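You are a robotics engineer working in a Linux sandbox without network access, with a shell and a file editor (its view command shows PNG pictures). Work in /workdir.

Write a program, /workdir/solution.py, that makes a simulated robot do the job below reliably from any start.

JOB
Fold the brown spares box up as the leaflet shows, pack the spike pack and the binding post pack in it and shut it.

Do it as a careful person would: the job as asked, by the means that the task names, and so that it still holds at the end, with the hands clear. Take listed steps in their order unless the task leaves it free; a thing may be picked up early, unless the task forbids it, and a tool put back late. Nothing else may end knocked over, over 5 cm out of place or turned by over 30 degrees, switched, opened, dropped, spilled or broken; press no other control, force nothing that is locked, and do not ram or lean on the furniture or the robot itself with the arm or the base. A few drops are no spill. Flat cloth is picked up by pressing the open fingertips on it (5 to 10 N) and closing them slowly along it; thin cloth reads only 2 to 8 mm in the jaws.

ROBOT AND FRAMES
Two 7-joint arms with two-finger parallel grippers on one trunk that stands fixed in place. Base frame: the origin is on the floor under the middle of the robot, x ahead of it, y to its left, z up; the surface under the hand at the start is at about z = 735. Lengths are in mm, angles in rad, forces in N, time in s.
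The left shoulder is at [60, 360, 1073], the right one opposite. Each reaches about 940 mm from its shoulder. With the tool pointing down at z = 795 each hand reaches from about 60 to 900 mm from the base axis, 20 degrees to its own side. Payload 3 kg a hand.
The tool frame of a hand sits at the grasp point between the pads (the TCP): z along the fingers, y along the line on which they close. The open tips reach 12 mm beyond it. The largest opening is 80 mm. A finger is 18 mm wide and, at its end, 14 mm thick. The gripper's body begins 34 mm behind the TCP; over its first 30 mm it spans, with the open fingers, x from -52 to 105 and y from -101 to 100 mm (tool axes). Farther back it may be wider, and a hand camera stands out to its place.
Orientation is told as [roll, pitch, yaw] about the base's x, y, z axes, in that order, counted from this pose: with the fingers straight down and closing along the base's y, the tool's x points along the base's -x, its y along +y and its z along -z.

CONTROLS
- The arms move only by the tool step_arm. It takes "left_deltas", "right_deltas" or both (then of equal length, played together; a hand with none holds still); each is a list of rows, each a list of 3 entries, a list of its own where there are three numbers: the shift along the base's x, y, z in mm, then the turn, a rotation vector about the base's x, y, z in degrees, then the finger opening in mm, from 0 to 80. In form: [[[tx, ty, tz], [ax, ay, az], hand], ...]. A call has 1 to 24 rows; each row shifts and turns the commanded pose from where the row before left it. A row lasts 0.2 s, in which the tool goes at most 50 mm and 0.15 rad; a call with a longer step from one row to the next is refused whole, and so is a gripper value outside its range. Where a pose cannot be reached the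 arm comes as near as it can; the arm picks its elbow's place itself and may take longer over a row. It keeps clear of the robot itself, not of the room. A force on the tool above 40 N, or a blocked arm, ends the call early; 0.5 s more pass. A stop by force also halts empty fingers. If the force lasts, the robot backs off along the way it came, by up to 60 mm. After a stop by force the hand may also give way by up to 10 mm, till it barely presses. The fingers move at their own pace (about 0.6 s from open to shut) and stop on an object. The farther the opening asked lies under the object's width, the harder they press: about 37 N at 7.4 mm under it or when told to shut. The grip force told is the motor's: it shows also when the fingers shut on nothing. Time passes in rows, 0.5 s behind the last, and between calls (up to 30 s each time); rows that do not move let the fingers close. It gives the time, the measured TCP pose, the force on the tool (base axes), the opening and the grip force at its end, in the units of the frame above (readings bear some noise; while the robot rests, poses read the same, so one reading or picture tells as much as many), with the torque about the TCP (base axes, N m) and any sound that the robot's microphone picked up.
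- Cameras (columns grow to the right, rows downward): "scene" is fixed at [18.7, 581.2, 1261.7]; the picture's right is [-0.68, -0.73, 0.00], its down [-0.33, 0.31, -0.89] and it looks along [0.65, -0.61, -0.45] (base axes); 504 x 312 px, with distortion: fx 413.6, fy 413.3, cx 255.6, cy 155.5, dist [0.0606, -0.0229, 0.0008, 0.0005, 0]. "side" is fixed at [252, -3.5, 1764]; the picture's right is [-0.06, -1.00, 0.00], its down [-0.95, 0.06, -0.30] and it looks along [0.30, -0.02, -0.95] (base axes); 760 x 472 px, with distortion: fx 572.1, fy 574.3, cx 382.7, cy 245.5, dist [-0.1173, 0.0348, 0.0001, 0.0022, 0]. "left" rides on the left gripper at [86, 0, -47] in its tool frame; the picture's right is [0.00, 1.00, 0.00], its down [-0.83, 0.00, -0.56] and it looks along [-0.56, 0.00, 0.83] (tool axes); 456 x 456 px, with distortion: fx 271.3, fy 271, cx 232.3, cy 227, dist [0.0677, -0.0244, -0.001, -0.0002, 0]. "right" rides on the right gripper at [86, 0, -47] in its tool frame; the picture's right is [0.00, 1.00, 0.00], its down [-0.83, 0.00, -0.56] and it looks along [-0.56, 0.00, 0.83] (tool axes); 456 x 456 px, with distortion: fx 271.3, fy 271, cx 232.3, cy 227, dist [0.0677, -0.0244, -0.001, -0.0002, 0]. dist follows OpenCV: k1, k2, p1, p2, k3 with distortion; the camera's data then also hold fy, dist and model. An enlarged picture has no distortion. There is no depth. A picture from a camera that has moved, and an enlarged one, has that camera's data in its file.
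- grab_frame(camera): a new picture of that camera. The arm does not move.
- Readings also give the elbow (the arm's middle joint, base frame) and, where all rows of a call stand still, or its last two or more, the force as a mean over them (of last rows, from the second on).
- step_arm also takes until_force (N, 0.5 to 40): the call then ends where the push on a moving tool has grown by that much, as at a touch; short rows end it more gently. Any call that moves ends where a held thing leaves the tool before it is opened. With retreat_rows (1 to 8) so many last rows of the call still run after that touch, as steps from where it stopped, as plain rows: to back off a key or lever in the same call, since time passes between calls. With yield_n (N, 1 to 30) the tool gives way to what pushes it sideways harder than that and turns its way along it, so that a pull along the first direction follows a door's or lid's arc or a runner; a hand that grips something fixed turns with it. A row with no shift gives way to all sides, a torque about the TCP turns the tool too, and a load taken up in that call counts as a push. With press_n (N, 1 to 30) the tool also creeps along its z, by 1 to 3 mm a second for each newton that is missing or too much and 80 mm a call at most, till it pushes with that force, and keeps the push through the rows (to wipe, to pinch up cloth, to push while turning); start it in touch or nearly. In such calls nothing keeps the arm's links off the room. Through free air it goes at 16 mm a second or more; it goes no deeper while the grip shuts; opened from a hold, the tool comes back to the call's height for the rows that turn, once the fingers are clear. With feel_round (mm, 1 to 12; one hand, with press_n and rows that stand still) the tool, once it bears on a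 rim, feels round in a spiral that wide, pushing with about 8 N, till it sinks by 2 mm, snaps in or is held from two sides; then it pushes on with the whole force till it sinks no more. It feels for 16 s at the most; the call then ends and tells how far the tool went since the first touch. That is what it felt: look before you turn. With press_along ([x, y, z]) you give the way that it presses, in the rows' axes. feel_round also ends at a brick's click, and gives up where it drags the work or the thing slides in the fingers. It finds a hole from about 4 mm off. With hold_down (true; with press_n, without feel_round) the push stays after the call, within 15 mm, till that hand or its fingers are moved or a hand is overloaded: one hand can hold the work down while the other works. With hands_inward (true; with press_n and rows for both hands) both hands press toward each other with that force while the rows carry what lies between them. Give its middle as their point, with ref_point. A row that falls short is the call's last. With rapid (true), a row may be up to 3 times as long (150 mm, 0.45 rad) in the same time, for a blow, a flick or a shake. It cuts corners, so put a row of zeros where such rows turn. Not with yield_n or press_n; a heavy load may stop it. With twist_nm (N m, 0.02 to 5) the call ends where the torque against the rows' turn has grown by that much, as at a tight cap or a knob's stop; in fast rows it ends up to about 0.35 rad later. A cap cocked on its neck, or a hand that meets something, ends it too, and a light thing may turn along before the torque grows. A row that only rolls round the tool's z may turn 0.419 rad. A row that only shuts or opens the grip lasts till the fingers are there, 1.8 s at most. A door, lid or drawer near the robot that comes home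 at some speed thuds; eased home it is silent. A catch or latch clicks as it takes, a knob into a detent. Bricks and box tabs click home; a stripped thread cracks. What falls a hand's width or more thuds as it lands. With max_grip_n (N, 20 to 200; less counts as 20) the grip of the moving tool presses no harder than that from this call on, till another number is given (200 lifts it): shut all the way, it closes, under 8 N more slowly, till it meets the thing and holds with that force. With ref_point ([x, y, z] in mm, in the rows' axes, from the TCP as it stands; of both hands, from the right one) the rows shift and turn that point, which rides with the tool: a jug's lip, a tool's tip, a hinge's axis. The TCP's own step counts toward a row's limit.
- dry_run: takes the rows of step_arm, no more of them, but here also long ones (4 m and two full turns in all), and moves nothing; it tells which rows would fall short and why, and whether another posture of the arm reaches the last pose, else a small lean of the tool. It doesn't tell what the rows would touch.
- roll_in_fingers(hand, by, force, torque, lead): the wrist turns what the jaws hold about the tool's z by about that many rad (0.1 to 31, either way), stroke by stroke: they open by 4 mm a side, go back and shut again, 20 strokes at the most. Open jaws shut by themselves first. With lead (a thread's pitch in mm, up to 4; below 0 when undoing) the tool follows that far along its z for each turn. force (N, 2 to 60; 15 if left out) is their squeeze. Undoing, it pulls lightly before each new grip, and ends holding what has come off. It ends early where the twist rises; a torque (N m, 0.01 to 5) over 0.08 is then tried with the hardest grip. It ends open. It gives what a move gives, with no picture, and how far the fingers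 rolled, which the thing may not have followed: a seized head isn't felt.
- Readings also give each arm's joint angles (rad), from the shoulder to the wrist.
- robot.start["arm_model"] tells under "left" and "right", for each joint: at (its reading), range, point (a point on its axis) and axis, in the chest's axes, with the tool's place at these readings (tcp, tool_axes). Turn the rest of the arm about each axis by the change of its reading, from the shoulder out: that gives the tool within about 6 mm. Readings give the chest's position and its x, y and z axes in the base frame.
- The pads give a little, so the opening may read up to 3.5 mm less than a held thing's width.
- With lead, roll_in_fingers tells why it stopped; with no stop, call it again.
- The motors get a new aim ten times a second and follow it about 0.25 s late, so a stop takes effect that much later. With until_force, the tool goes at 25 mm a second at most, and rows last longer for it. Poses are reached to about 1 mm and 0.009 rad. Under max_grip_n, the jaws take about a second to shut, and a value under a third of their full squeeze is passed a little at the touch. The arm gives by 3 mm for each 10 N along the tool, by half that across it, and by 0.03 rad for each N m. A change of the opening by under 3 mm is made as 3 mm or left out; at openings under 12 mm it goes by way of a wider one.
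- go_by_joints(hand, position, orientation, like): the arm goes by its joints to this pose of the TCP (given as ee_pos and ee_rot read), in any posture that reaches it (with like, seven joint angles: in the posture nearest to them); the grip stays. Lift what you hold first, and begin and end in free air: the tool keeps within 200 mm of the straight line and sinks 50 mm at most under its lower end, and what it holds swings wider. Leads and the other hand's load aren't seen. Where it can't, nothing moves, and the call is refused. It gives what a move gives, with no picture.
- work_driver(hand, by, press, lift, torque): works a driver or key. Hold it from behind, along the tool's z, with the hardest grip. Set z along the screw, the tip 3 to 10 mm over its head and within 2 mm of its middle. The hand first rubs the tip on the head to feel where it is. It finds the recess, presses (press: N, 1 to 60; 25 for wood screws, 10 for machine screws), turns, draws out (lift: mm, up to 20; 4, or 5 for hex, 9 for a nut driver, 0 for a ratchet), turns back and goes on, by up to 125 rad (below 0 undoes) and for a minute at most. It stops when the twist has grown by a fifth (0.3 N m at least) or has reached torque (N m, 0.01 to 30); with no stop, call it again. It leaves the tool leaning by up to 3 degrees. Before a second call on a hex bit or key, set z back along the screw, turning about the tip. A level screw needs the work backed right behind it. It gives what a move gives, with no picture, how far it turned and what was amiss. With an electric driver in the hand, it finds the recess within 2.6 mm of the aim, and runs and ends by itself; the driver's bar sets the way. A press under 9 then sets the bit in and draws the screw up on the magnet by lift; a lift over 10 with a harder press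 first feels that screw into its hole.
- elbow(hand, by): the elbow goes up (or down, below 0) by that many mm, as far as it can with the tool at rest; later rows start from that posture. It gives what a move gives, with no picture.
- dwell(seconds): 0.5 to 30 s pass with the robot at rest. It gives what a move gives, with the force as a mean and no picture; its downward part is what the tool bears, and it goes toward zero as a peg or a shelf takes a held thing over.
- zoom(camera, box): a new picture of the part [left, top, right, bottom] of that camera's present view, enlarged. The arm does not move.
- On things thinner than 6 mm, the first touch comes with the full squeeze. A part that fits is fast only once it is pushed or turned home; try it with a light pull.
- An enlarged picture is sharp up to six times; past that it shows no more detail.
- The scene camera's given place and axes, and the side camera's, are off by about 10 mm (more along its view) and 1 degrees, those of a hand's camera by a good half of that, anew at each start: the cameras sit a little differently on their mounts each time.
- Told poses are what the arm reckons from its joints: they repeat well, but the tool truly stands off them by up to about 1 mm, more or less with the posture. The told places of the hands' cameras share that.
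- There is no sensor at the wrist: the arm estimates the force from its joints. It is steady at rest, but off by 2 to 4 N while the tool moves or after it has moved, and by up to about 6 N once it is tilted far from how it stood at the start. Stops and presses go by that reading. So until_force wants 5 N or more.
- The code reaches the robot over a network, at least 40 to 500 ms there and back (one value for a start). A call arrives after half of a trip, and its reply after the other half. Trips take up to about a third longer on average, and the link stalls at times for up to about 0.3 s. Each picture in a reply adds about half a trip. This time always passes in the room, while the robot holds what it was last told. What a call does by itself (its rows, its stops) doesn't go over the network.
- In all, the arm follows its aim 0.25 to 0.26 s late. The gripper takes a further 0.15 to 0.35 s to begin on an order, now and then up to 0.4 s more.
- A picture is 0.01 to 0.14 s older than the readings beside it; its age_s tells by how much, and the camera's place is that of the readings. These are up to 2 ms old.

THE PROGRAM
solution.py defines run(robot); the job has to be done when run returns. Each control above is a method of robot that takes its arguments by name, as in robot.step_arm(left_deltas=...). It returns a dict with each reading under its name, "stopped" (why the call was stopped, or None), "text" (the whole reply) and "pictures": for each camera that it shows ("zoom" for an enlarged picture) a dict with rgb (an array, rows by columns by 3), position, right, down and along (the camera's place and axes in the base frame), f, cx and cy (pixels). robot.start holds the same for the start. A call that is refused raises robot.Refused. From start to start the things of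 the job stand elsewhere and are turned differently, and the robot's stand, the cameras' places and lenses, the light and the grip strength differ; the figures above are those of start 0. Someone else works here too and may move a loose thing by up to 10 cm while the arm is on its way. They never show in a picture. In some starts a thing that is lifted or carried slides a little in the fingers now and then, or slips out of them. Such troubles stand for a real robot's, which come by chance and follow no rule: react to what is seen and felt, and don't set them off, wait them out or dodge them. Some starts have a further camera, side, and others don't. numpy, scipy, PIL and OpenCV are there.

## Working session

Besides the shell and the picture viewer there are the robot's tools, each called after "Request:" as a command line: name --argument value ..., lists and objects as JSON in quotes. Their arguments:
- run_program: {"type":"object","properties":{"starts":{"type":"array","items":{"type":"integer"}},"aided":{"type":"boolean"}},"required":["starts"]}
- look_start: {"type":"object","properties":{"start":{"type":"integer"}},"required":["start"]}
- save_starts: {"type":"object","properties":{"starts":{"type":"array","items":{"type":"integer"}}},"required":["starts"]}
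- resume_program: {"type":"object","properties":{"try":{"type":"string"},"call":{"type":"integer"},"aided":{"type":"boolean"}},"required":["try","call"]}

Start 0 reads:
clock: 0.0
left_ee_pos: [533.7, 310.4, 995.3]
left_ee_rot: [0.0, 0.0, 0.0]
left_force: [0.0, 0.0, 0.0]
left_torque: [0.0, 0.0, 0.0]
left_opening: 80.0
left_grasp_force: 0.0
left_joint angles: [0.054, -0.112, 0.049, 2.41, 0.007, 0.843, 0.098]
left_elbow: [105.9, 353.0, 1395.9]
right_ee_pos: [504.7, -219.8, 1045.6]
right_ee_rot: [0.0, 0.0, 0.0]
right_force: [0.0, 0.0, 0.0]
right_torque: [0.0, 0.0, 0.0]
right_opening: 80.0
right_grasp_force: 0.0
right_joint angles: [0.18, -0.215, 0.12, 2.379, 0.031, 0.976, 0.281]
right_elbow: [71.1, -348.1, 1399.0]
chest position: [0.2, 0.1, 1073.1]
chest axes: [[1.0, -0.0002, 0.0], [0.0002, 1.0, 0.0], [0.0, 0.0, 1.0]]
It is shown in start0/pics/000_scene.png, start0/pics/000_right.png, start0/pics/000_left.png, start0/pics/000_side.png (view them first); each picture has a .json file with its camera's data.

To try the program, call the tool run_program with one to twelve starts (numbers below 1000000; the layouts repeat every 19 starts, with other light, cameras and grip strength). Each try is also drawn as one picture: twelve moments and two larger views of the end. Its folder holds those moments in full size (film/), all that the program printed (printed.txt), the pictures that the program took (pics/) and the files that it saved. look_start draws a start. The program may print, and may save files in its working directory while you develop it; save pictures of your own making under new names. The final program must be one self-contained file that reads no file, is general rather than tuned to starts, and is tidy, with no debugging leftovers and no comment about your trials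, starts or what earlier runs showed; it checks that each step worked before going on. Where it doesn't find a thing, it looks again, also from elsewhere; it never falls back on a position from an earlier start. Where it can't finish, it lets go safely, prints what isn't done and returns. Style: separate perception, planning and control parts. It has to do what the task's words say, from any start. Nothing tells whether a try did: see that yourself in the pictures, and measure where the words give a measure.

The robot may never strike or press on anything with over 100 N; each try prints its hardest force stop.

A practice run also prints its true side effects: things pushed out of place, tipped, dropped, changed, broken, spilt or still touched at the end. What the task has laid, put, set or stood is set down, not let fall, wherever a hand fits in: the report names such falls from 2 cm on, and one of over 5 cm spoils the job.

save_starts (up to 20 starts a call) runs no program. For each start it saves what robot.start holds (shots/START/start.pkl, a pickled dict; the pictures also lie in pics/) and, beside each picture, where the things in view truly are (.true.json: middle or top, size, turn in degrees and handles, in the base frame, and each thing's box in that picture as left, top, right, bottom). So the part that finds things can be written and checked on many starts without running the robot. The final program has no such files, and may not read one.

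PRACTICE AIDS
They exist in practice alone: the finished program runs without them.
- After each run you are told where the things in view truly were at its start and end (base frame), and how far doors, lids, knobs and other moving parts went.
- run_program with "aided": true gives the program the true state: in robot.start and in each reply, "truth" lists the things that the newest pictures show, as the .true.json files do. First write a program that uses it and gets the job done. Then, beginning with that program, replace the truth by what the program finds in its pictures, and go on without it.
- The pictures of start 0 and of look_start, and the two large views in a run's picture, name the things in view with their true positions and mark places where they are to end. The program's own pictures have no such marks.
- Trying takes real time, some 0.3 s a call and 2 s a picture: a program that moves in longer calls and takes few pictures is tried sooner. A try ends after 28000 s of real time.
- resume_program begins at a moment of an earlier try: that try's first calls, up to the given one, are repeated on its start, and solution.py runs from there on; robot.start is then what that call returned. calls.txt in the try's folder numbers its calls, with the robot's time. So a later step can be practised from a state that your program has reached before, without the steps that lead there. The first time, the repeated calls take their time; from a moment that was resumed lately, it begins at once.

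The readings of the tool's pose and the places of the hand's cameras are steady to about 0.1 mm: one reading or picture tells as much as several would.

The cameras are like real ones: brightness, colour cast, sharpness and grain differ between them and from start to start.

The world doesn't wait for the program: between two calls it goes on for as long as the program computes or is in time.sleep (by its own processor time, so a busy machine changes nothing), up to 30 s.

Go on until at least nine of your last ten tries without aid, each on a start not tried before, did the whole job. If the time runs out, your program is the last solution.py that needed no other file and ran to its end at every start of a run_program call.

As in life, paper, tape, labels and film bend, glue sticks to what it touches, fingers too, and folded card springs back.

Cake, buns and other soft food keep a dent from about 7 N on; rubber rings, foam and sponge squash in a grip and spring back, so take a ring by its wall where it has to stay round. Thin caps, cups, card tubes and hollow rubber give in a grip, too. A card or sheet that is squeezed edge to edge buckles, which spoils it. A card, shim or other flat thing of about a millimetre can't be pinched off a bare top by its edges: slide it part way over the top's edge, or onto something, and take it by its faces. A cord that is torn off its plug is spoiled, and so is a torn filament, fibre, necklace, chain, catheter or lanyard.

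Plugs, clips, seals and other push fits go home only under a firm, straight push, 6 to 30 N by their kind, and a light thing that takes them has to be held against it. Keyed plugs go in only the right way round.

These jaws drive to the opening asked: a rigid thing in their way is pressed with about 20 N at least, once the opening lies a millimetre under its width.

```bash
cd /workdir; ls -laR . | head -50; cat start0/pics/*.json; nproc; free -g; python3 -V; pip list 2>/dev/null
```

```text
.:
total 16
drwxr-xr-x  4 agent agent 4096 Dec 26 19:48 .
drwxr-xr-x 22 root  root  4096 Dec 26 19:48 ..
drwxr-xr-x  2 agent agent 4096 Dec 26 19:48 pics
drwxr-xr-x  3 agent agent 4096 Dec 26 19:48 start0

./pics:
total 8
drwxr-xr-x 2 agent agent 4096 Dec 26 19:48 .
drwxr-xr-x 4 agent agent 4096 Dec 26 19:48 ..

./start0:
total 12
drwxr-xr-x 3 agent agent 4096 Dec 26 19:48 .
drwxr-xr-x 4 agent agent 4096 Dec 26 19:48 ..
drwxr-xr-x 2 agent agent 4096 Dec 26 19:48 pics

./start0/pics:
total 1392
drwxr-xr-x 2 agent agent   4096 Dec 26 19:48 .
drwxr-xr-x 3 agent agent   4096 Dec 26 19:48 ..
-rw-r--r-- 1 agent agent    272 Jan  1  1970 000_left.json
-rw-r--r-- 1 agent agent 323476 Jan  1  1970 000_left.png
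-rw-r--r-- 1 agent agent    273 Jan  1  1970 000_right.json
-rw-r--r-- 1 agent agent 305939 Jan  1  1970 000_right.png
-rw-r--r-- 1 agent agent    271 Jan  1  1970 000_scene.json
-rw-r--r-- 1 agent agent 287222 Jan  1  1970 000_scene.png
-rw-r--r-- 1 agent agent    270 Jan  1  1970 000_side.json
-rw-r--r-- 1 agent agent 478520 Jan  1  1970 000_side.png
{"position": [447.6, 311.0, 1043.9], "right": [0.0001, 1.0, 0.0003], "down": [0.8268, -0.0003, 0.5625], "along": [0.5625, 0.0001, -0.8268], "f": 271.3, "cx": 232.3, "cy": 227.0, "fy": 271.0, "dist": [0.0677, -0.0244, -0.001, -0.0002, 0], "model": "radial", "age_s": 0.042}{"position": [419.0, -218.9, 1092.3], "right": [0.0005, 1.0, 0.0006], "down": [0.8262, -0.0007, 0.5634], "along": [0.5634, 0.0003, -0.8262], "f": 271.3, "cx": 232.3, "cy": 227.0, "fy": 271.0, "dist": [0.0677, -0.0244, -0.001, -0.0002, 0], "model": "radial", "age_s": 0.023}{"position": [18.7, 581.2, 1261.7], "right": [-0.6847, -0.7288, 0.0], "down": [-0.3265, 0.3068, -0.894], "along": [0.6516, -0.6121, -0.448], "f": 413.6, "cx": 255.6, "cy": 155.5, "fy": 413.3, "dist": [0.0606, -0.0229, 0.0008, 0.0005, 0], "model": "radial", "age_s": 0.09}{"position": [252.0, -3.5, 1764.0], "right": [-0.0594, -0.9982, 0.0], "down": [-0.9515, 0.0566, -0.3025], "along": [0.302, -0.018, -0.9531], "f": 572.1, "cx": 382.7, "cy": 245.5, "fy": 574.3, "dist": [-0.1173, 0.0348, 0.0001, 0.0022, 0], "model": "radial", "age_s": 0.1}2
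               total        used        free      shared  buff/cache   available
Mem:               3           0           3           0           0           3
Swap:              0           0           0
Python 3.13.15
```

View /workdir/start0/pics/000_scene.png

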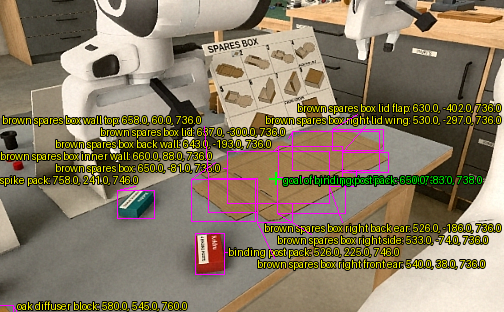

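View /workdir/start0/pics/000_side.png

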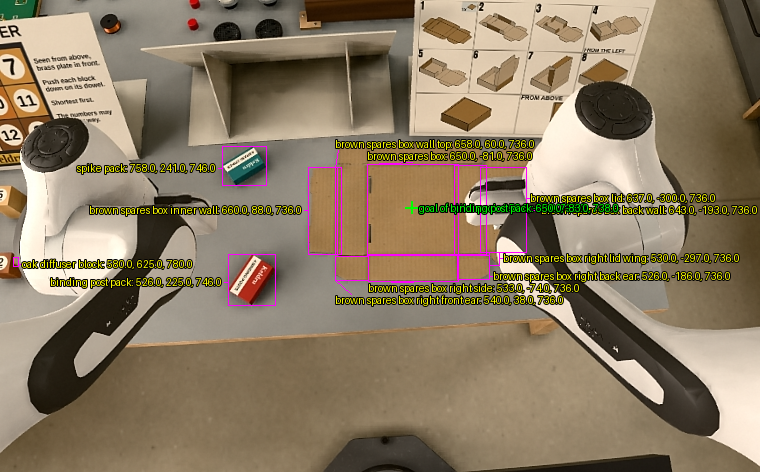

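View /workdir/start0/pics/000_left.png

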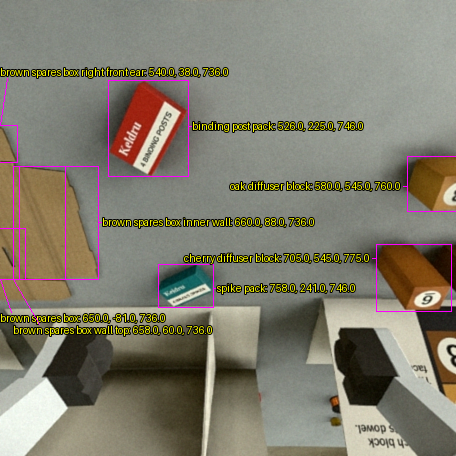

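View /workdir/start0/pics/000_right.png

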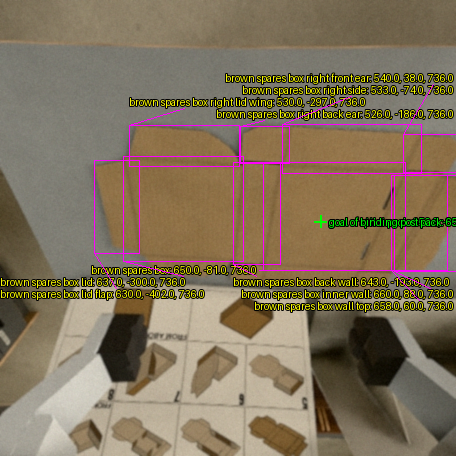

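Request:
save_starts --starts '[0,1,2,3,4,5,6,7,8,9,10,11,12,13,14,15,16,17,18]'

```text
shots/0: start.pkl, pics/000_scene.true.json, pics/000_right.true.json, pics/000_left.true.json, pics/000_side.true.json
shots/1: start.pkl, pics/000_scene.true.json, pics/000_right.true.json, pics/000_left.true.json, pics/000_side.true.json
shots/2: start.pkl, pics/000_scene.true.json, pics/000_right.true.json, pics/000_left.true.json, pics/000_side.true.json
shots/3: start.pkl, pics/000_scene.true.json, pics/000_right.true.json, pics/000_left.true.json, pics/000_side.true.json
shots/4: start.pkl, pics/000_scene.true.json, pics/000_right.true.json, pics/000_left.true.json, pics/000_side.true.json
shots/5: start.pkl, pics/000_scene.true.json, pics/000_right.true.json, pics/000_left.true.json, pics/000_side.true.json
shots/6: start.pkl, pics/000_scene.true.json, pics/000_right.true.json, pics/000_left.true.json, pics/000_side.true.json
shots/7: start.pkl, pics/000_scene.true.json, pics/000_right.true.json, pics/000_left.true.json, pics/000_side.true.json
shots/8: start.pkl, pics/000_scene.true.json, pics/000_right.true.json, pics/000_left.true.json, pics/000_side.true.json
shots/9: start.pkl, pics/000_scene.true.json, pics/000_right.true.json, pics/000_left.true.json, pics/000_side.true.json
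shots/10: start.pkl, pics/000_scene.true.json, pics/000_right.true.json, pics/000_left.true.json, pics/000_side.true.json
shots/11: start.pkl, pics/000_scene.true.json, pics/000_right.true.json, pics/000_left.true.json, pics/000_side.true.json
shots/12: start.pkl, pics/000_scene.true.json, pics/000_right.true.json, pics/000_left.true.json, pics/000_side.true.json
shots/13: start.pkl, pics/000_scene.true.json, pics/000_right.true.json, pics/000_left.true.json, pics/000_side.true.json
shots/14: start.pkl, pics/000_scene.true.json, pics/000_right.true.json, pics/000_left.true.json, pics/000_side.true.json
shots/15: start.pkl, pics/000_scene.true.json, pics/000_right.true.json, pics/000_left.true.json, pics/000_side.true.json
shots/16: start.pkl, pics/000_scene.true.json, pics/000_right.true.json, pics/000_left.true.json, pics/000_side.true.json
shots/17: start.pkl, pics/000_scene.true.json, pics/000_right.true.json, pics/000_left.true.json, pics/000_side.true.json
shots/18: start.pkl, pics/000_scene.true.json, pics/000_right.true.json, pics/000_left.true.json, pics/000_side.true.json
```

```bash
cd /workdir; ls -R shots/0; cat shots/0/pics/000_side.true.json; echo; python3 -c "
import pickle
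s=pickle.load(open('shots/0/start.pkl','rb'))
for k,v in s.items():
    if k=='pictures':
        for c,p in v.items(): print(c,{a:(b if a!='rgb' else b.shape) for a,b in p.items()})
    else: print(k,':',v)
"; python3 -c "
import numpy,scipy,cv2,PIL; print(numpy.__version__,scipy.__version__,cv2.__version__,PIL.__version__)
import matplotlib"
```

```text
shots/0:
pics
start.pkl

shots/0/pics:
000_left.json
000_left.png
000_left.true.json
000_right.json
000_right.png
000_right.true.json
000_scene.json
000_scene.png
000_scene.true.json
000_side.json
000_side.png
000_side.true.json
{"time_s": 0.0, "things": [{"name": "brown spares box", "centre": [650.0, -81.0, 736.0], "size": [183.0, 173.0, 3.0], "yaw": 177.0, "tilt": 0, "foot_top_z": [735.0, 738.0], "box": [367, 164, 458, 255]}, {"name": "spike pack", "centre": [758.0, 241.0, 746.0], "size": [70.0, 44.0, 22.0], "yaw": 121.0, "tilt": 0, "foot_top_z": [735.0, 757.0], "box": [222, 146, 266, 185]}, {"name": "brown spares box inside", "top": [650.0, -83.0, 738.0], "size": [156.0, 136.0], "yaw": 177.0}, {"name": "binding post pack", "centre": [526.0, 225.0, 746.0], "size": [78.0, 48.0, 22.0], "yaw": 145.0, "tilt": 0, "foot_top_z": [735.0, 757.0], "box": [228, 254, 275, 305]}, {"name": "brown spares box right back ear", "centre": [526.0, -186.0, 736.0], "handles": [[529.0, -208.0, 736.0]], "moves": "turns", "axis": [-1.0, 0.06, 0.0], "pivot": [527.0, -157.0, 736.0], "now": 0.0, "shut_open": [90.0, 0.0], "box": [457, 255, 489, 279]}, {"name": "brown spares box right lid wing", "centre": [530.0, -297.0, 736.0], "handles": [[514.0, -308.0, 736.0]], "moves": "turns", "axis": [0.06, 1.0, 0.0], "pivot": [550.0, -295.0, 736.0], "now": 0.0, "shut_open": [90.0, 0.0], "box": [489, 252, 499, 265]}, {"name": "oak diffuser block", "centre":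 [580.0, 545.0, 760.0], "size": [40.0, 40.0, 50.0], "yaw": -85.0, "tilt": 0, "foot_top_z": [735.0, 785.0]}, {"name": "brown spares box back wall", "centre": [643.0, -193.0, 736.0], "moves": "turns", "axis": [-1.0, 0.06, 0.0], "pivot": [644.0, -167.0, 736.0], "now": -0.0, "shut_open": [90.0, 0.0], "box": [454, 165, 486, 254]}, {"name": "brown spares box right side", "centre": [533.0, -74.0, 736.0], "moves": "turns", "axis": [0.06, 1.0, 0.0], "pivot": [558.0, -76.0, 736.0], "now": 0.0, "shut_open": [90.0, 0.0], "box": [368, 254, 458, 281]}, {"name": "brown spares box lid", "centre": [637.0, -300.0, 736.0], "moves": "turns", "axis": [-1.0, 0.06, 0.0], "pivot": [641.0, -218.0, 736.0], "now": 0.0, "shut_open": [90.0, 0.0], "box": [480, 167, 526, 252]}, {"name": "brown spares box inner wall", "centre": [660.0, 88.0, 736.0], "handles": [[661.0, 105.0, 736.0]], "moves": "turns", "axis": [1.0, -0.06, 0.0], "pivot": [658.0, 63.0, 736.0], "now": -0.0, "shut_open": [90.0, 0.0], "box": [308, 167, 337, 254]}, {"name": "cherry diffuser block", "centre": [705.0, 545.0, 775.0], "size": [40.0, 40.0, 80.0], "yaw": -86.0, "tilt": 0, "foot_top_z": [735.0, 815.0]}, {"name": "brown spares box right front ear", "centre": [540.0, 38.0, 736.0], "handles": [[545.0, 61.0, 736.0]], "moves": "turns", "axis": [1.0, -0.06, 0.0], "pivot": [537.0, 9.0, 736.0], "now": -0.0, "shut_open": [90.0, 0.0], "box": [335, 256, 368, 280]}, {"name": "brown spares box lid flap", "centre": [630.0, -402.0, 736.0], "handles": [[630.0, -416.0, 736.0]], "moves": "turns", "axis": [-1.0, 0.06, 0.0], "pivot": [632.0, -381.0, 736.0], "now": 0.0, "shut_open": [90.0, 0.0]}, {"name": "brown spares box wall top", "centre": [658.0, 60.0, 736.0], "moves": "turns", "axis": [1.0, -0.06, 0.0], "pivot": [658.0, 56.0, 736.0], "now": -0.0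, "shut_open": [90.0, 0.0], "box": [335, 167, 341, 254]}, {"name": "oak diffuser block", "centre": [580.0, 625.0, 780.0], "size": [40.0, 40.0, 90.0], "yaw": -90.0, "tilt": 0, "foot_top_z": [735.0, 825.0], "box": [13, 257, 18, 266]}]}
stopped : None
text : clock: 0.0
left_ee_pos: [533.7, 310.4, 995.3]
left_ee_rot: [0.0, 0.0, 0.0]
left_force: [0.0, 0.0, 0.0]
left_torque: [0.0, 0.0, 0.0]
left_opening: 80.0
left_grasp_force: 0.0
left_joint angles: [0.054, -0.112, 0.049, 2.41, 0.007, 0.843, 0.098]
left_elbow: [105.9, 353.0, 1395.9]
right_ee_pos: [504.7, -219.8, 1045.6]
right_ee_rot: [0.0, 0.0, 0.0]
right_force: [0.0, 0.0, 0.0]
right_torque: [0.0, 0.0, 0.0]
right_opening: 80.0
right_grasp_force: 0.0
right_joint angles: [0.18, -0.215, 0.12, 2.379, 0.031, 0.976, 0.281]
right_elbow: [71.1, -348.1, 1399.0]
chest position: [0.2, 0.1, 1073.1]
chest axes: [[1.0, -0.0002, 0.0], [0.0002, 1.0, 0.0], [0.0, 0.0, 1.0]]
clock : 0.0
left_ee_pos : [533.7, 310.4, 995.3]
left_ee_rot : [0.0, 0.0, 0.0]
left_force : [0.0, 0.0, 0.0]
left_torque : [0.0, 0.0, 0.0]
left_opening : 80.0
left_grasp_force : 0.0
left_joint angles : [0.054, -0.112, 0.049, 2.41, 0.007, 0.843, 0.098]
left_elbow : [105.9, 353.0, 1395.9]
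right_ee_pos : [504.7, -219.8, 1045.6]
right_ee_rot : [0.0, 0.0, 0.0]
right_force : [0.0, 0.0, 0.0]
right_torque : [0.0, 0.0, 0.0]
right_opening : 80.0
right_grasp_force : 0.0
right_joint angles : [0.18, -0.215, 0.12, 2.379, 0.031, 0.976, 0.281]
right_elbow : [71.1, -348.1, 1399.0]
chest position : [0.2, 0.1, 1073.1]
chest axes : [[1.0, -0.0002, 0.0], [0.0002, 1.0, 0.0], [0.0, 0.0, 1.0]]
scene {'position': array([  18.7,  581.2, 1261.7]), 'right': array([-0.6847, -0.7288,  0.    ]), 'down': array([-0.3265,  0.3068, -0.894 ]), 'along': array([ 0.6516, -0.6121, -0.448 ]), 'f': 413.6, 'cx': 255.6, 'cy': 155.5, 'fy': 413.3, 'dist': array([ 0.0606, -0.0229,  0.0008,  0.0005,  0.    ]), 'model': 'radial', 'age_s': 0.09, 'rgb': (312, 504, 3)}
right {'position': array([ 419. , -218.9, 1092.3]), 'right': array([5.e-04, 1.e+00, 6.e-04]), 'down': array([ 8.262e-01, -7.000e-04,  5.634e-01]), 'along': array([ 5.634e-01,  3.000e-04, -8.262e-01]), 'f': 271.3, 'cx': 232.3, 'cy': 227.0, 'fy': 271.0, 'dist': array([ 0.0677, -0.0244, -0.001 , -0.0002,  0.    ]), 'model': 'radial', 'age_s': 0.023, 'rgb': (456, 456, 3)}
left {'position': array([ 447.6,  311. , 1043.9]), 'right': array([1.e-04, 1.e+00, 3.e-04]), 'down': array([ 8.268e-01, -3.000e-04,  5.625e-01]), 'along': array([ 5.625e-01,  1.000e-04, -8.268e-01]), 'f': 271.3, 'cx': 232.3, 'cy': 227.0, 'fy': 271.0, 'dist': array([ 0.0677, -0.0244, -0.001 , -0.0002,  0.    ]), 'model': 'radial', 'age_s': 0.042, 'rgb': (456, 456, 3)}
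side {'position': array([ 252. ,   -3.5, 1764. ]), 'right': array([-0.0594, -0.9982,  0.    ]), 'down': array([-0.9515,  0.0566, -0.3025]), 'along': array([ 0.302 , -0.018 , -0.9531]), 'f': 572.1, 'cx': 382.7, 'cy': 245.5, 'fy': 574.3, 'dist': array([-1.173e-01,  3.480e-02,  1.000e-04,  2.200e-03,  0.000e+00]), 'model': 'radial', 'age_s': 0.1, 'rgb': (472, 760, 3)}
arm_model : {'left': {'at': [0.05411, -0.1124, 0.04957, 2.41082, 0.00733, 0.84317, 0.09844], 'range': [[-2.86234, 2.86234], [-1.72788, 1.72788], [-2.86234, 2.86234], [0.10472, 3.03687], [-2.86234, 2.86234], [-0.57596, 3.12414], [-3.64774, 2.07694]], 'point': [[60.0, 360.0, 0.0], [60.0, 360.0, 0.0], [24.6, 361.9, 314.0], [106.2, 353.4, 323.2], [446.0, 319.2, 129.4], [446.0, 319.2, 129.4], [533.6, 310.6, 22.4]], 'axis': [[0.0, 0.0, -1.0], [0.0541, 0.9985, 0.0], [0.1119, -0.0061, -0.9937], [0.1032, 0.9946, 0.0055], [-0.743, 0.0734, 0.6652], [0.0983, 0.9952, 0.0001], [0.0001, -0.0001, 1.0]], 'slides': [False, False, False, False, False, False, False], 'tcp': [533.6, 310.6, -77.6], 'tool_axes': [[-1.0, 0.0, 0.0001], [0.0, 1.0, 0.0001], [-0.0001, 0.0001, -1.0]]}, 'right': {'at': [0.18029, -0.21485, 0.1213, 2.37871, 0.03124, 0.97564, 0.28135], 'range': [[-2.86234, 2.86234], [-1.72788, 1.72788], [-2.86234, 2.86234], [0.10472, 3.03687], [-2.86234, 2.86234], [-0.57596, 3.12414], [-3.64774, 2.07694]], 'point': [[60.0, -360.0, 0.0], [60.0, -360.0, 0.0], [-6.3, -372.1, 308.7], [70.7, -347.9, 326.2], [419.9, -244.3, 179.4], [419.9, -244.3, 179.4], [504.5, -219.8, 72.5]], 'axis': [[0.0, 0.0, 1.0], [-0.1793, 0.9838, 0.0], [-0.2097, -0.0382, 0.977], [-0.2943, 0.9554, -0.0258], [0.7959, 0.23, -0.5601], [-0.2776, 0.9607, 0.0001], [0.0006, 0.0003, -1.0]], 'slides': [False, False, False, False, False, False, False], 'tcp': [504.6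, -219.8, -27.5], 'tool_axes': [[-1.0, 0.0001, -0.0006], [0.0001, 1.0, 0.0003], [0.0006, 0.0003, -1.0]]}}
2.3.5 1.16.1 4.12.0 12.3.0Traceback (most recent call last):
  File "<string>", line 3, in <module>
    import matplotlib
ModuleNotFoundError: No module named 'matplotlib'
```

```bash
cd /workdir; python3 -c "
import json,glob,pickle
for s in range(19):
    T={}
    for f in glob.glob(f'shots/{s}/pics/*.true.json'):
        for t in json.load(open(f))['things']: T[t['name']]=t
    st=pickle.load(open(f'shots/{s}/start.pkl','rb'))
    print(s, list(st['pictures']), st['left_ee_pos'], st['right_ee_pos'], st['chest position'])
    for n in T:
        t=T[n]
        if 'size' in t and 'diffuser' not in n: print('   ',n,t.get('centre',t.get('top')),t['size'],t['yaw'])
    print('   ',[n for n in T if 'spares' not in n and 'pack' not in n])
"
python3 -c "
from PIL import Image
ims=[Image.open(f'/workdir/shots/{s}/pics/000_side.png') for s in range(19)]
import os
os.makedirs('/workdir/v',exist_ok=True)
for k in range(0,19,6):
    W=Image.new('RGB',(760*2,472*3))
    for i,im in enumerate(ims[k:k+6]): W.paste(im,((i%2)*760,(i//2)*472))
    W.save(f'/workdir/v/side{k}.png')
"
```

```text
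0 ['scene', 'right', 'left', 'side'] [533.7, 310.4, 995.3] [504.7, -219.8, 1045.6] [0.2, 0.1, 1073.1]
    brown spares box [650.0, -81.0, 736.0] [183.0, 173.0, 3.0] 177.0
    spike pack [758.0, 241.0, 746.0] [70.0, 44.0, 22.0] 121.0
    brown spares box inside [650.0, -83.0, 738.0] [156.0, 136.0] 177.0
    binding post pack [526.0, 225.0, 746.0] [78.0, 48.0, 22.0] 145.0
    ['oak diffuser block', 'cherry diffuser block']
1 ['scene', 'right', 'left', 'side'] [625.2, 216.8, 1007.5] [640.2, -238.3, 1039.0] [0.1, 0.1, 1072.9]
    brown spares box [686.0, -162.0, 736.0] [183.0, 173.0, 3.0] 163.0
    spike pack [844.0, 124.0, 746.0] [70.0, 44.0, 22.0] -135.0
    brown spares box inside [685.0, -163.0, 738.0] [156.0, 136.0] 163.0
    binding post pack [633.0, 112.0, 746.0] [78.0, 48.0, 22.0] 3.0
    ['oak diffuser block', 'cherry diffuser block']
2 ['scene', 'right', 'left', 'side'] [524.0, 317.8, 998.0] [544.9, -153.5, 972.5] [0.2, 0.0, 1073.0]
    brown spares box [517.0, -8.0, 736.0] [183.0, 173.0, 3.0] 140.0
    spike pack [630.0, 215.0, 746.0] [70.0, 44.0, 22.0] -90.0
    brown spares box inside [516.0, -10.0, 738.0] [156.0, 136.0] 140.0
    binding post pack [467.0, 288.0, 746.0] [78.0, 48.0, 22.0] -109.0
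    ['oak diffuser block', 'cherry diffuser block']
3 ['scene', 'right', 'left', 'side'] [568.3, 175.9, 1070.3] [501.3, -299.5, 1062.1] [0.0, 0.1, 1073.0]
    brown spares box [588.0, -169.0, 736.0] [183.0, 173.0, 3.0] -178.0
    spike pack [704.0, 99.0, 746.0] [70.0, 44.0, 22.0] -17.0
    brown spares box inside [588.0, -170.0, 738.0] [156.0, 136.0] -178.0
    binding post pack [493.0, 144.0, 746.0] [78.0, 48.0, 22.0] 16.0
    []
4 ['scene', 'right', 'left', 'side'] [483.6, 42.4, 974.5] [493.0, -412.2, 1057.9] [-0.0, 0.1, 1073.0]
    brown spares box [514.0, -276.0, 736.0] [183.0, 173.0, 3.0] 151.0
    spike pack [533.0, 135.0, 746.0] [70.0, 44.0, 22.0] -153.0
    brown spares box inside [513.0, -277.0, 738.0] [156.0, 136.0] 151.0
    binding post pack [560.0, 37.0, 746.0] [78.0, 48.0, 22.0] 142.0
    []
5 ['scene', 'right', 'left', 'side'] [556.1, 162.9, 980.6] [524.4, -341.3, 1017.7] [0.1, 0.0, 1073.1]
    brown spares box [476.0, -204.0, 736.0] [183.0, 173.0, 3.0] -170.0
    spike pack [511.0, 76.0, 746.0] [70.0, 44.0, 22.0] 121.0
    brown spares box inside [476.0, -205.0, 738.0] [156.0, 136.0] -170.0
    binding post pack [389.0, 77.0, 746.0] [78.0, 48.0, 22.0] 69.0
    ['cherry diffuser block', 'oak diffuser block']
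6 ['scene', 'right', 'left', 'side'] [576.2, 264.9, 1008.2] [486.6, -235.4, 1052.8] [-0.1, 0.1, 1073.2]
    brown spares box [590.0, -136.0, 736.0] [183.0, 173.0, 3.0] 179.0
    spike pack [610.0, 122.0, 746.0] [70.0, 44.0, 22.0] -73.0
    brown spares box inside [590.0, -137.0, 738.0] [156.0, 136.0] 179.0
    binding post pack [762.0, 206.0, 746.0] [78.0, 48.0, 22.0] 168.0
    ['oak diffuser block', 'cherry diffuser block']
7 ['scene', 'right', 'left', 'side'] [534.2, 112.2, 1047.9] [434.6, -371.4, 1045.5] [0.1, -0.2, 1073.1]
    brown spares box [565.0, -260.0, 736.0] [183.0, 173.0, 3.0] 156.0
    spike pack [511.0, 108.0, 746.0] [70.0, 44.0, 22.0] -12.0
    brown spares box inside [564.0, -262.0, 738.0] [156.0, 136.0] 156.0
    binding post pack [592.0, 2.0, 746.0] [78.0, 48.0, 22.0] 55.0
    ['oak diffuser block', 'cherry diffuser block']
8 ['scene', 'right', 'left', 'side'] [464.1, 346.0, 1070.1] [539.0, -161.3, 990.7] [0.1, 0.1, 1073.1]
    brown spares box [570.0, -54.0, 736.0] [183.0, 173.0, 3.0] -169.0
    spike pack [701.0, 182.0, 746.0] [70.0, 44.0, 22.0] -140.0
    brown spares box inside [570.0, -56.0, 738.0] [156.0, 136.0] -169.0
    binding post pack [613.0, 308.0, 746.0] [78.0, 48.0, 22.0] -113.0
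    []
9 ['scene', 'right', 'left', 'side'] [614.4, 203.0, 1027.8] [452.4, -285.8, 1053.4] [-0.1, 0.0, 1073.1]
    brown spares box [495.0, -193.0, 736.0] [183.0, 173.0, 3.0] -169.0
    spike pack [636.0, 62.0, 746.0] [70.0, 44.0, 22.0] -97.0
    brown spares box inside [496.0, -195.0, 738.0] [156.0, 136.0] -169.0
    binding post pack [552.0, 175.0, 746.0] [78.0, 48.0, 22.0] 32.0
    ['cherry diffuser block', 'oak diffuser block']
10 ['scene', 'right', 'left', 'side'] [614.8, 279.0, 973.9] [517.2, -218.8, 1006.2] [-0.1, 0.0, 1072.9]
    brown spares box [515.0, -132.0, 736.0] [183.0, 173.0, 3.0] -168.0
    spike pack [601.0, 86.0, 746.0] [70.0, 44.0, 22.0] 172.0
    brown spares box inside [515.0, -134.0, 738.0] [156.0, 136.0] -168.0
    binding post pack [544.0, 173.0, 746.0] [78.0, 48.0, 22.0] -165.0
    ['cherry diffuser block', 'oak diffuser block', 'walnut diffuser block']
11 ['scene', 'right', 'left', 'side'] [582.6, 245.8, 999.9] [567.1, -204.2, 1013.8] [-0.0, 0.2, 1073.1]
    brown spares box [625.0, -142.0, 736.0] [183.0, 173.0, 3.0] 165.0
    spike pack [806.0, 79.0, 746.0] [70.0, 44.0, 22.0] 94.0
    brown spares box inside [625.0, -143.0, 738.0] [156.0, 136.0] 165.0
    binding post pack [793.0, 228.0, 746.0] [78.0, 48.0, 22.0] 111.0
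    ['oak diffuser block', 'cherry diffuser block']
12 ['scene', 'right', 'left', 'side'] [641.2, 161.1, 979.6] [454.6, -276.9, 1000.4] [-0.1, 0.0, 1072.9]
    brown spares box [679.0, -163.0, 736.0] [183.0, 173.0, 3.0] 157.0
    spike pack [742.0, 172.0, 746.0] [70.0, 44.0, 22.0] -82.0
    brown spares box inside [678.0, -165.0, 738.0] [156.0, 136.0] 157.0
    binding post pack [599.0, 105.0, 746.0] [78.0, 48.0, 22.0] -49.0
    ['oak diffuser block', 'cherry diffuser block']
13 ['scene', 'right', 'left', 'side'] [488.8, 262.4, 1045.2] [639.0, -153.4, 972.0] [-0.0, 0.1, 1073.1]
    brown spares box [591.0, -16.0, 736.0] [183.0, 173.0, 3.0] -176.0
    spike pack [731.0, 188.0, 746.0] [70.0, 44.0, 22.0] 151.0
    brown spares box inside [591.0, -17.0, 738.0] [156.0, 136.0] -176.0
    binding post pack [606.0, 299.0, 746.0] [78.0, 48.0, 22.0] 28.0
    []
14 ['scene', 'right', 'left', 'side'] [619.8, 242.3, 1024.8] [550.8, -267.1, 1046.3] [-0.1, -0.0, 1073.1]
    brown spares box [582.0, -217.0, 736.0] [183.0, 173.0, 3.0] -175.0
    spike pack [630.0, 85.0, 746.0] [70.0, 44.0, 22.0] -44.0
    brown spares box inside [582.0, -218.0, 738.0] [156.0, 136.0] -175.0
    binding post pack [519.0, 104.0, 746.0] [78.0, 48.0, 22.0] 141.0
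    ['cherry diffuser block', 'oak diffuser block', 'walnut diffuser block']
15 ['scene', 'right', 'left', 'side'] [651.9, 116.9, 989.2] [578.5, -323.2, 999.0] [-0.0, 0.1, 1072.9]
    brown spares box [550.0, -196.0, 736.0] [183.0, 173.0, 3.0] 175.0
    spike pack [649.0, 53.0, 746.0] [70.0, 44.0, 22.0] -62.0
    brown spares box inside [550.0, -198.0, 738.0] [156.0, 136.0] 175.0
    binding post pack [498.0, 145.0, 746.0] [78.0, 48.0, 22.0] -2.0
    leaflet [818.0, -463.0, 868.0] [420.0, 193.0, 265.0] -89.0
    ['leaflet']
16 ['scene', 'right', 'left', 'side'] [581.3, 341.5, 979.0] [580.4, -172.5, 1005.6] [-0.1, 0.1, 1073.0]
    brown spares box [587.0, -109.0, 736.0] [183.0, 173.0, 3.0] -177.0
    spike pack [449.0, 266.0, 746.0] [70.0, 44.0, 22.0] 14.0
    brown spares box inside [587.0, -110.0, 738.0] [156.0, 136.0] -177.0
    binding post pack [653.0, 179.0, 746.0] [78.0, 48.0, 22.0] 167.0
    ['cherry diffuser block', 'oak diffuser block', 'walnut diffuser block']
17 ['scene', 'right', 'left', 'side'] [542.2, 258.1, 1065.1] [565.2, -327.7, 973.0] [0.1, 0.2, 1073.0]
    brown spares box [498.0, -147.0, 736.0] [183.0, 173.0, 3.0] 175.0
    spike pack [663.0, 117.0, 746.0] [70.0, 44.0, 22.0] 39.0
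    brown spares box inside [498.0, -149.0, 738.0] [156.0, 136.0] 175.0
    binding post pack [524.0, 103.0, 746.0] [78.0, 48.0, 22.0] -177.0
    leaflet [868.0, -452.0, 868.0] [420.0, 193.0, 265.0] -89.0
    ['oak diffuser block', 'cherry diffuser block', 'leaflet']
18 ['scene', 'right', 'left', 'side'] [553.5, 122.8, 1016.7] [468.3, -293.6, 1017.4] [-0.2, 0.1, 1073.1]
    brown spares box [682.0, -202.0, 736.0] [183.0, 173.0, 3.0] -176.0
    spike pack [712.0, 129.0, 746.0] [70.0, 44.0, 22.0] 34.0
    brown spares box inside [682.0, -204.0, 738.0] [156.0, 136.0] -176.0
    binding post pack [576.0, 70.0, 746.0] [78.0, 48.0, 22.0] -38.0
    ['oak diffuser block', 'cherry diffuser block']
```

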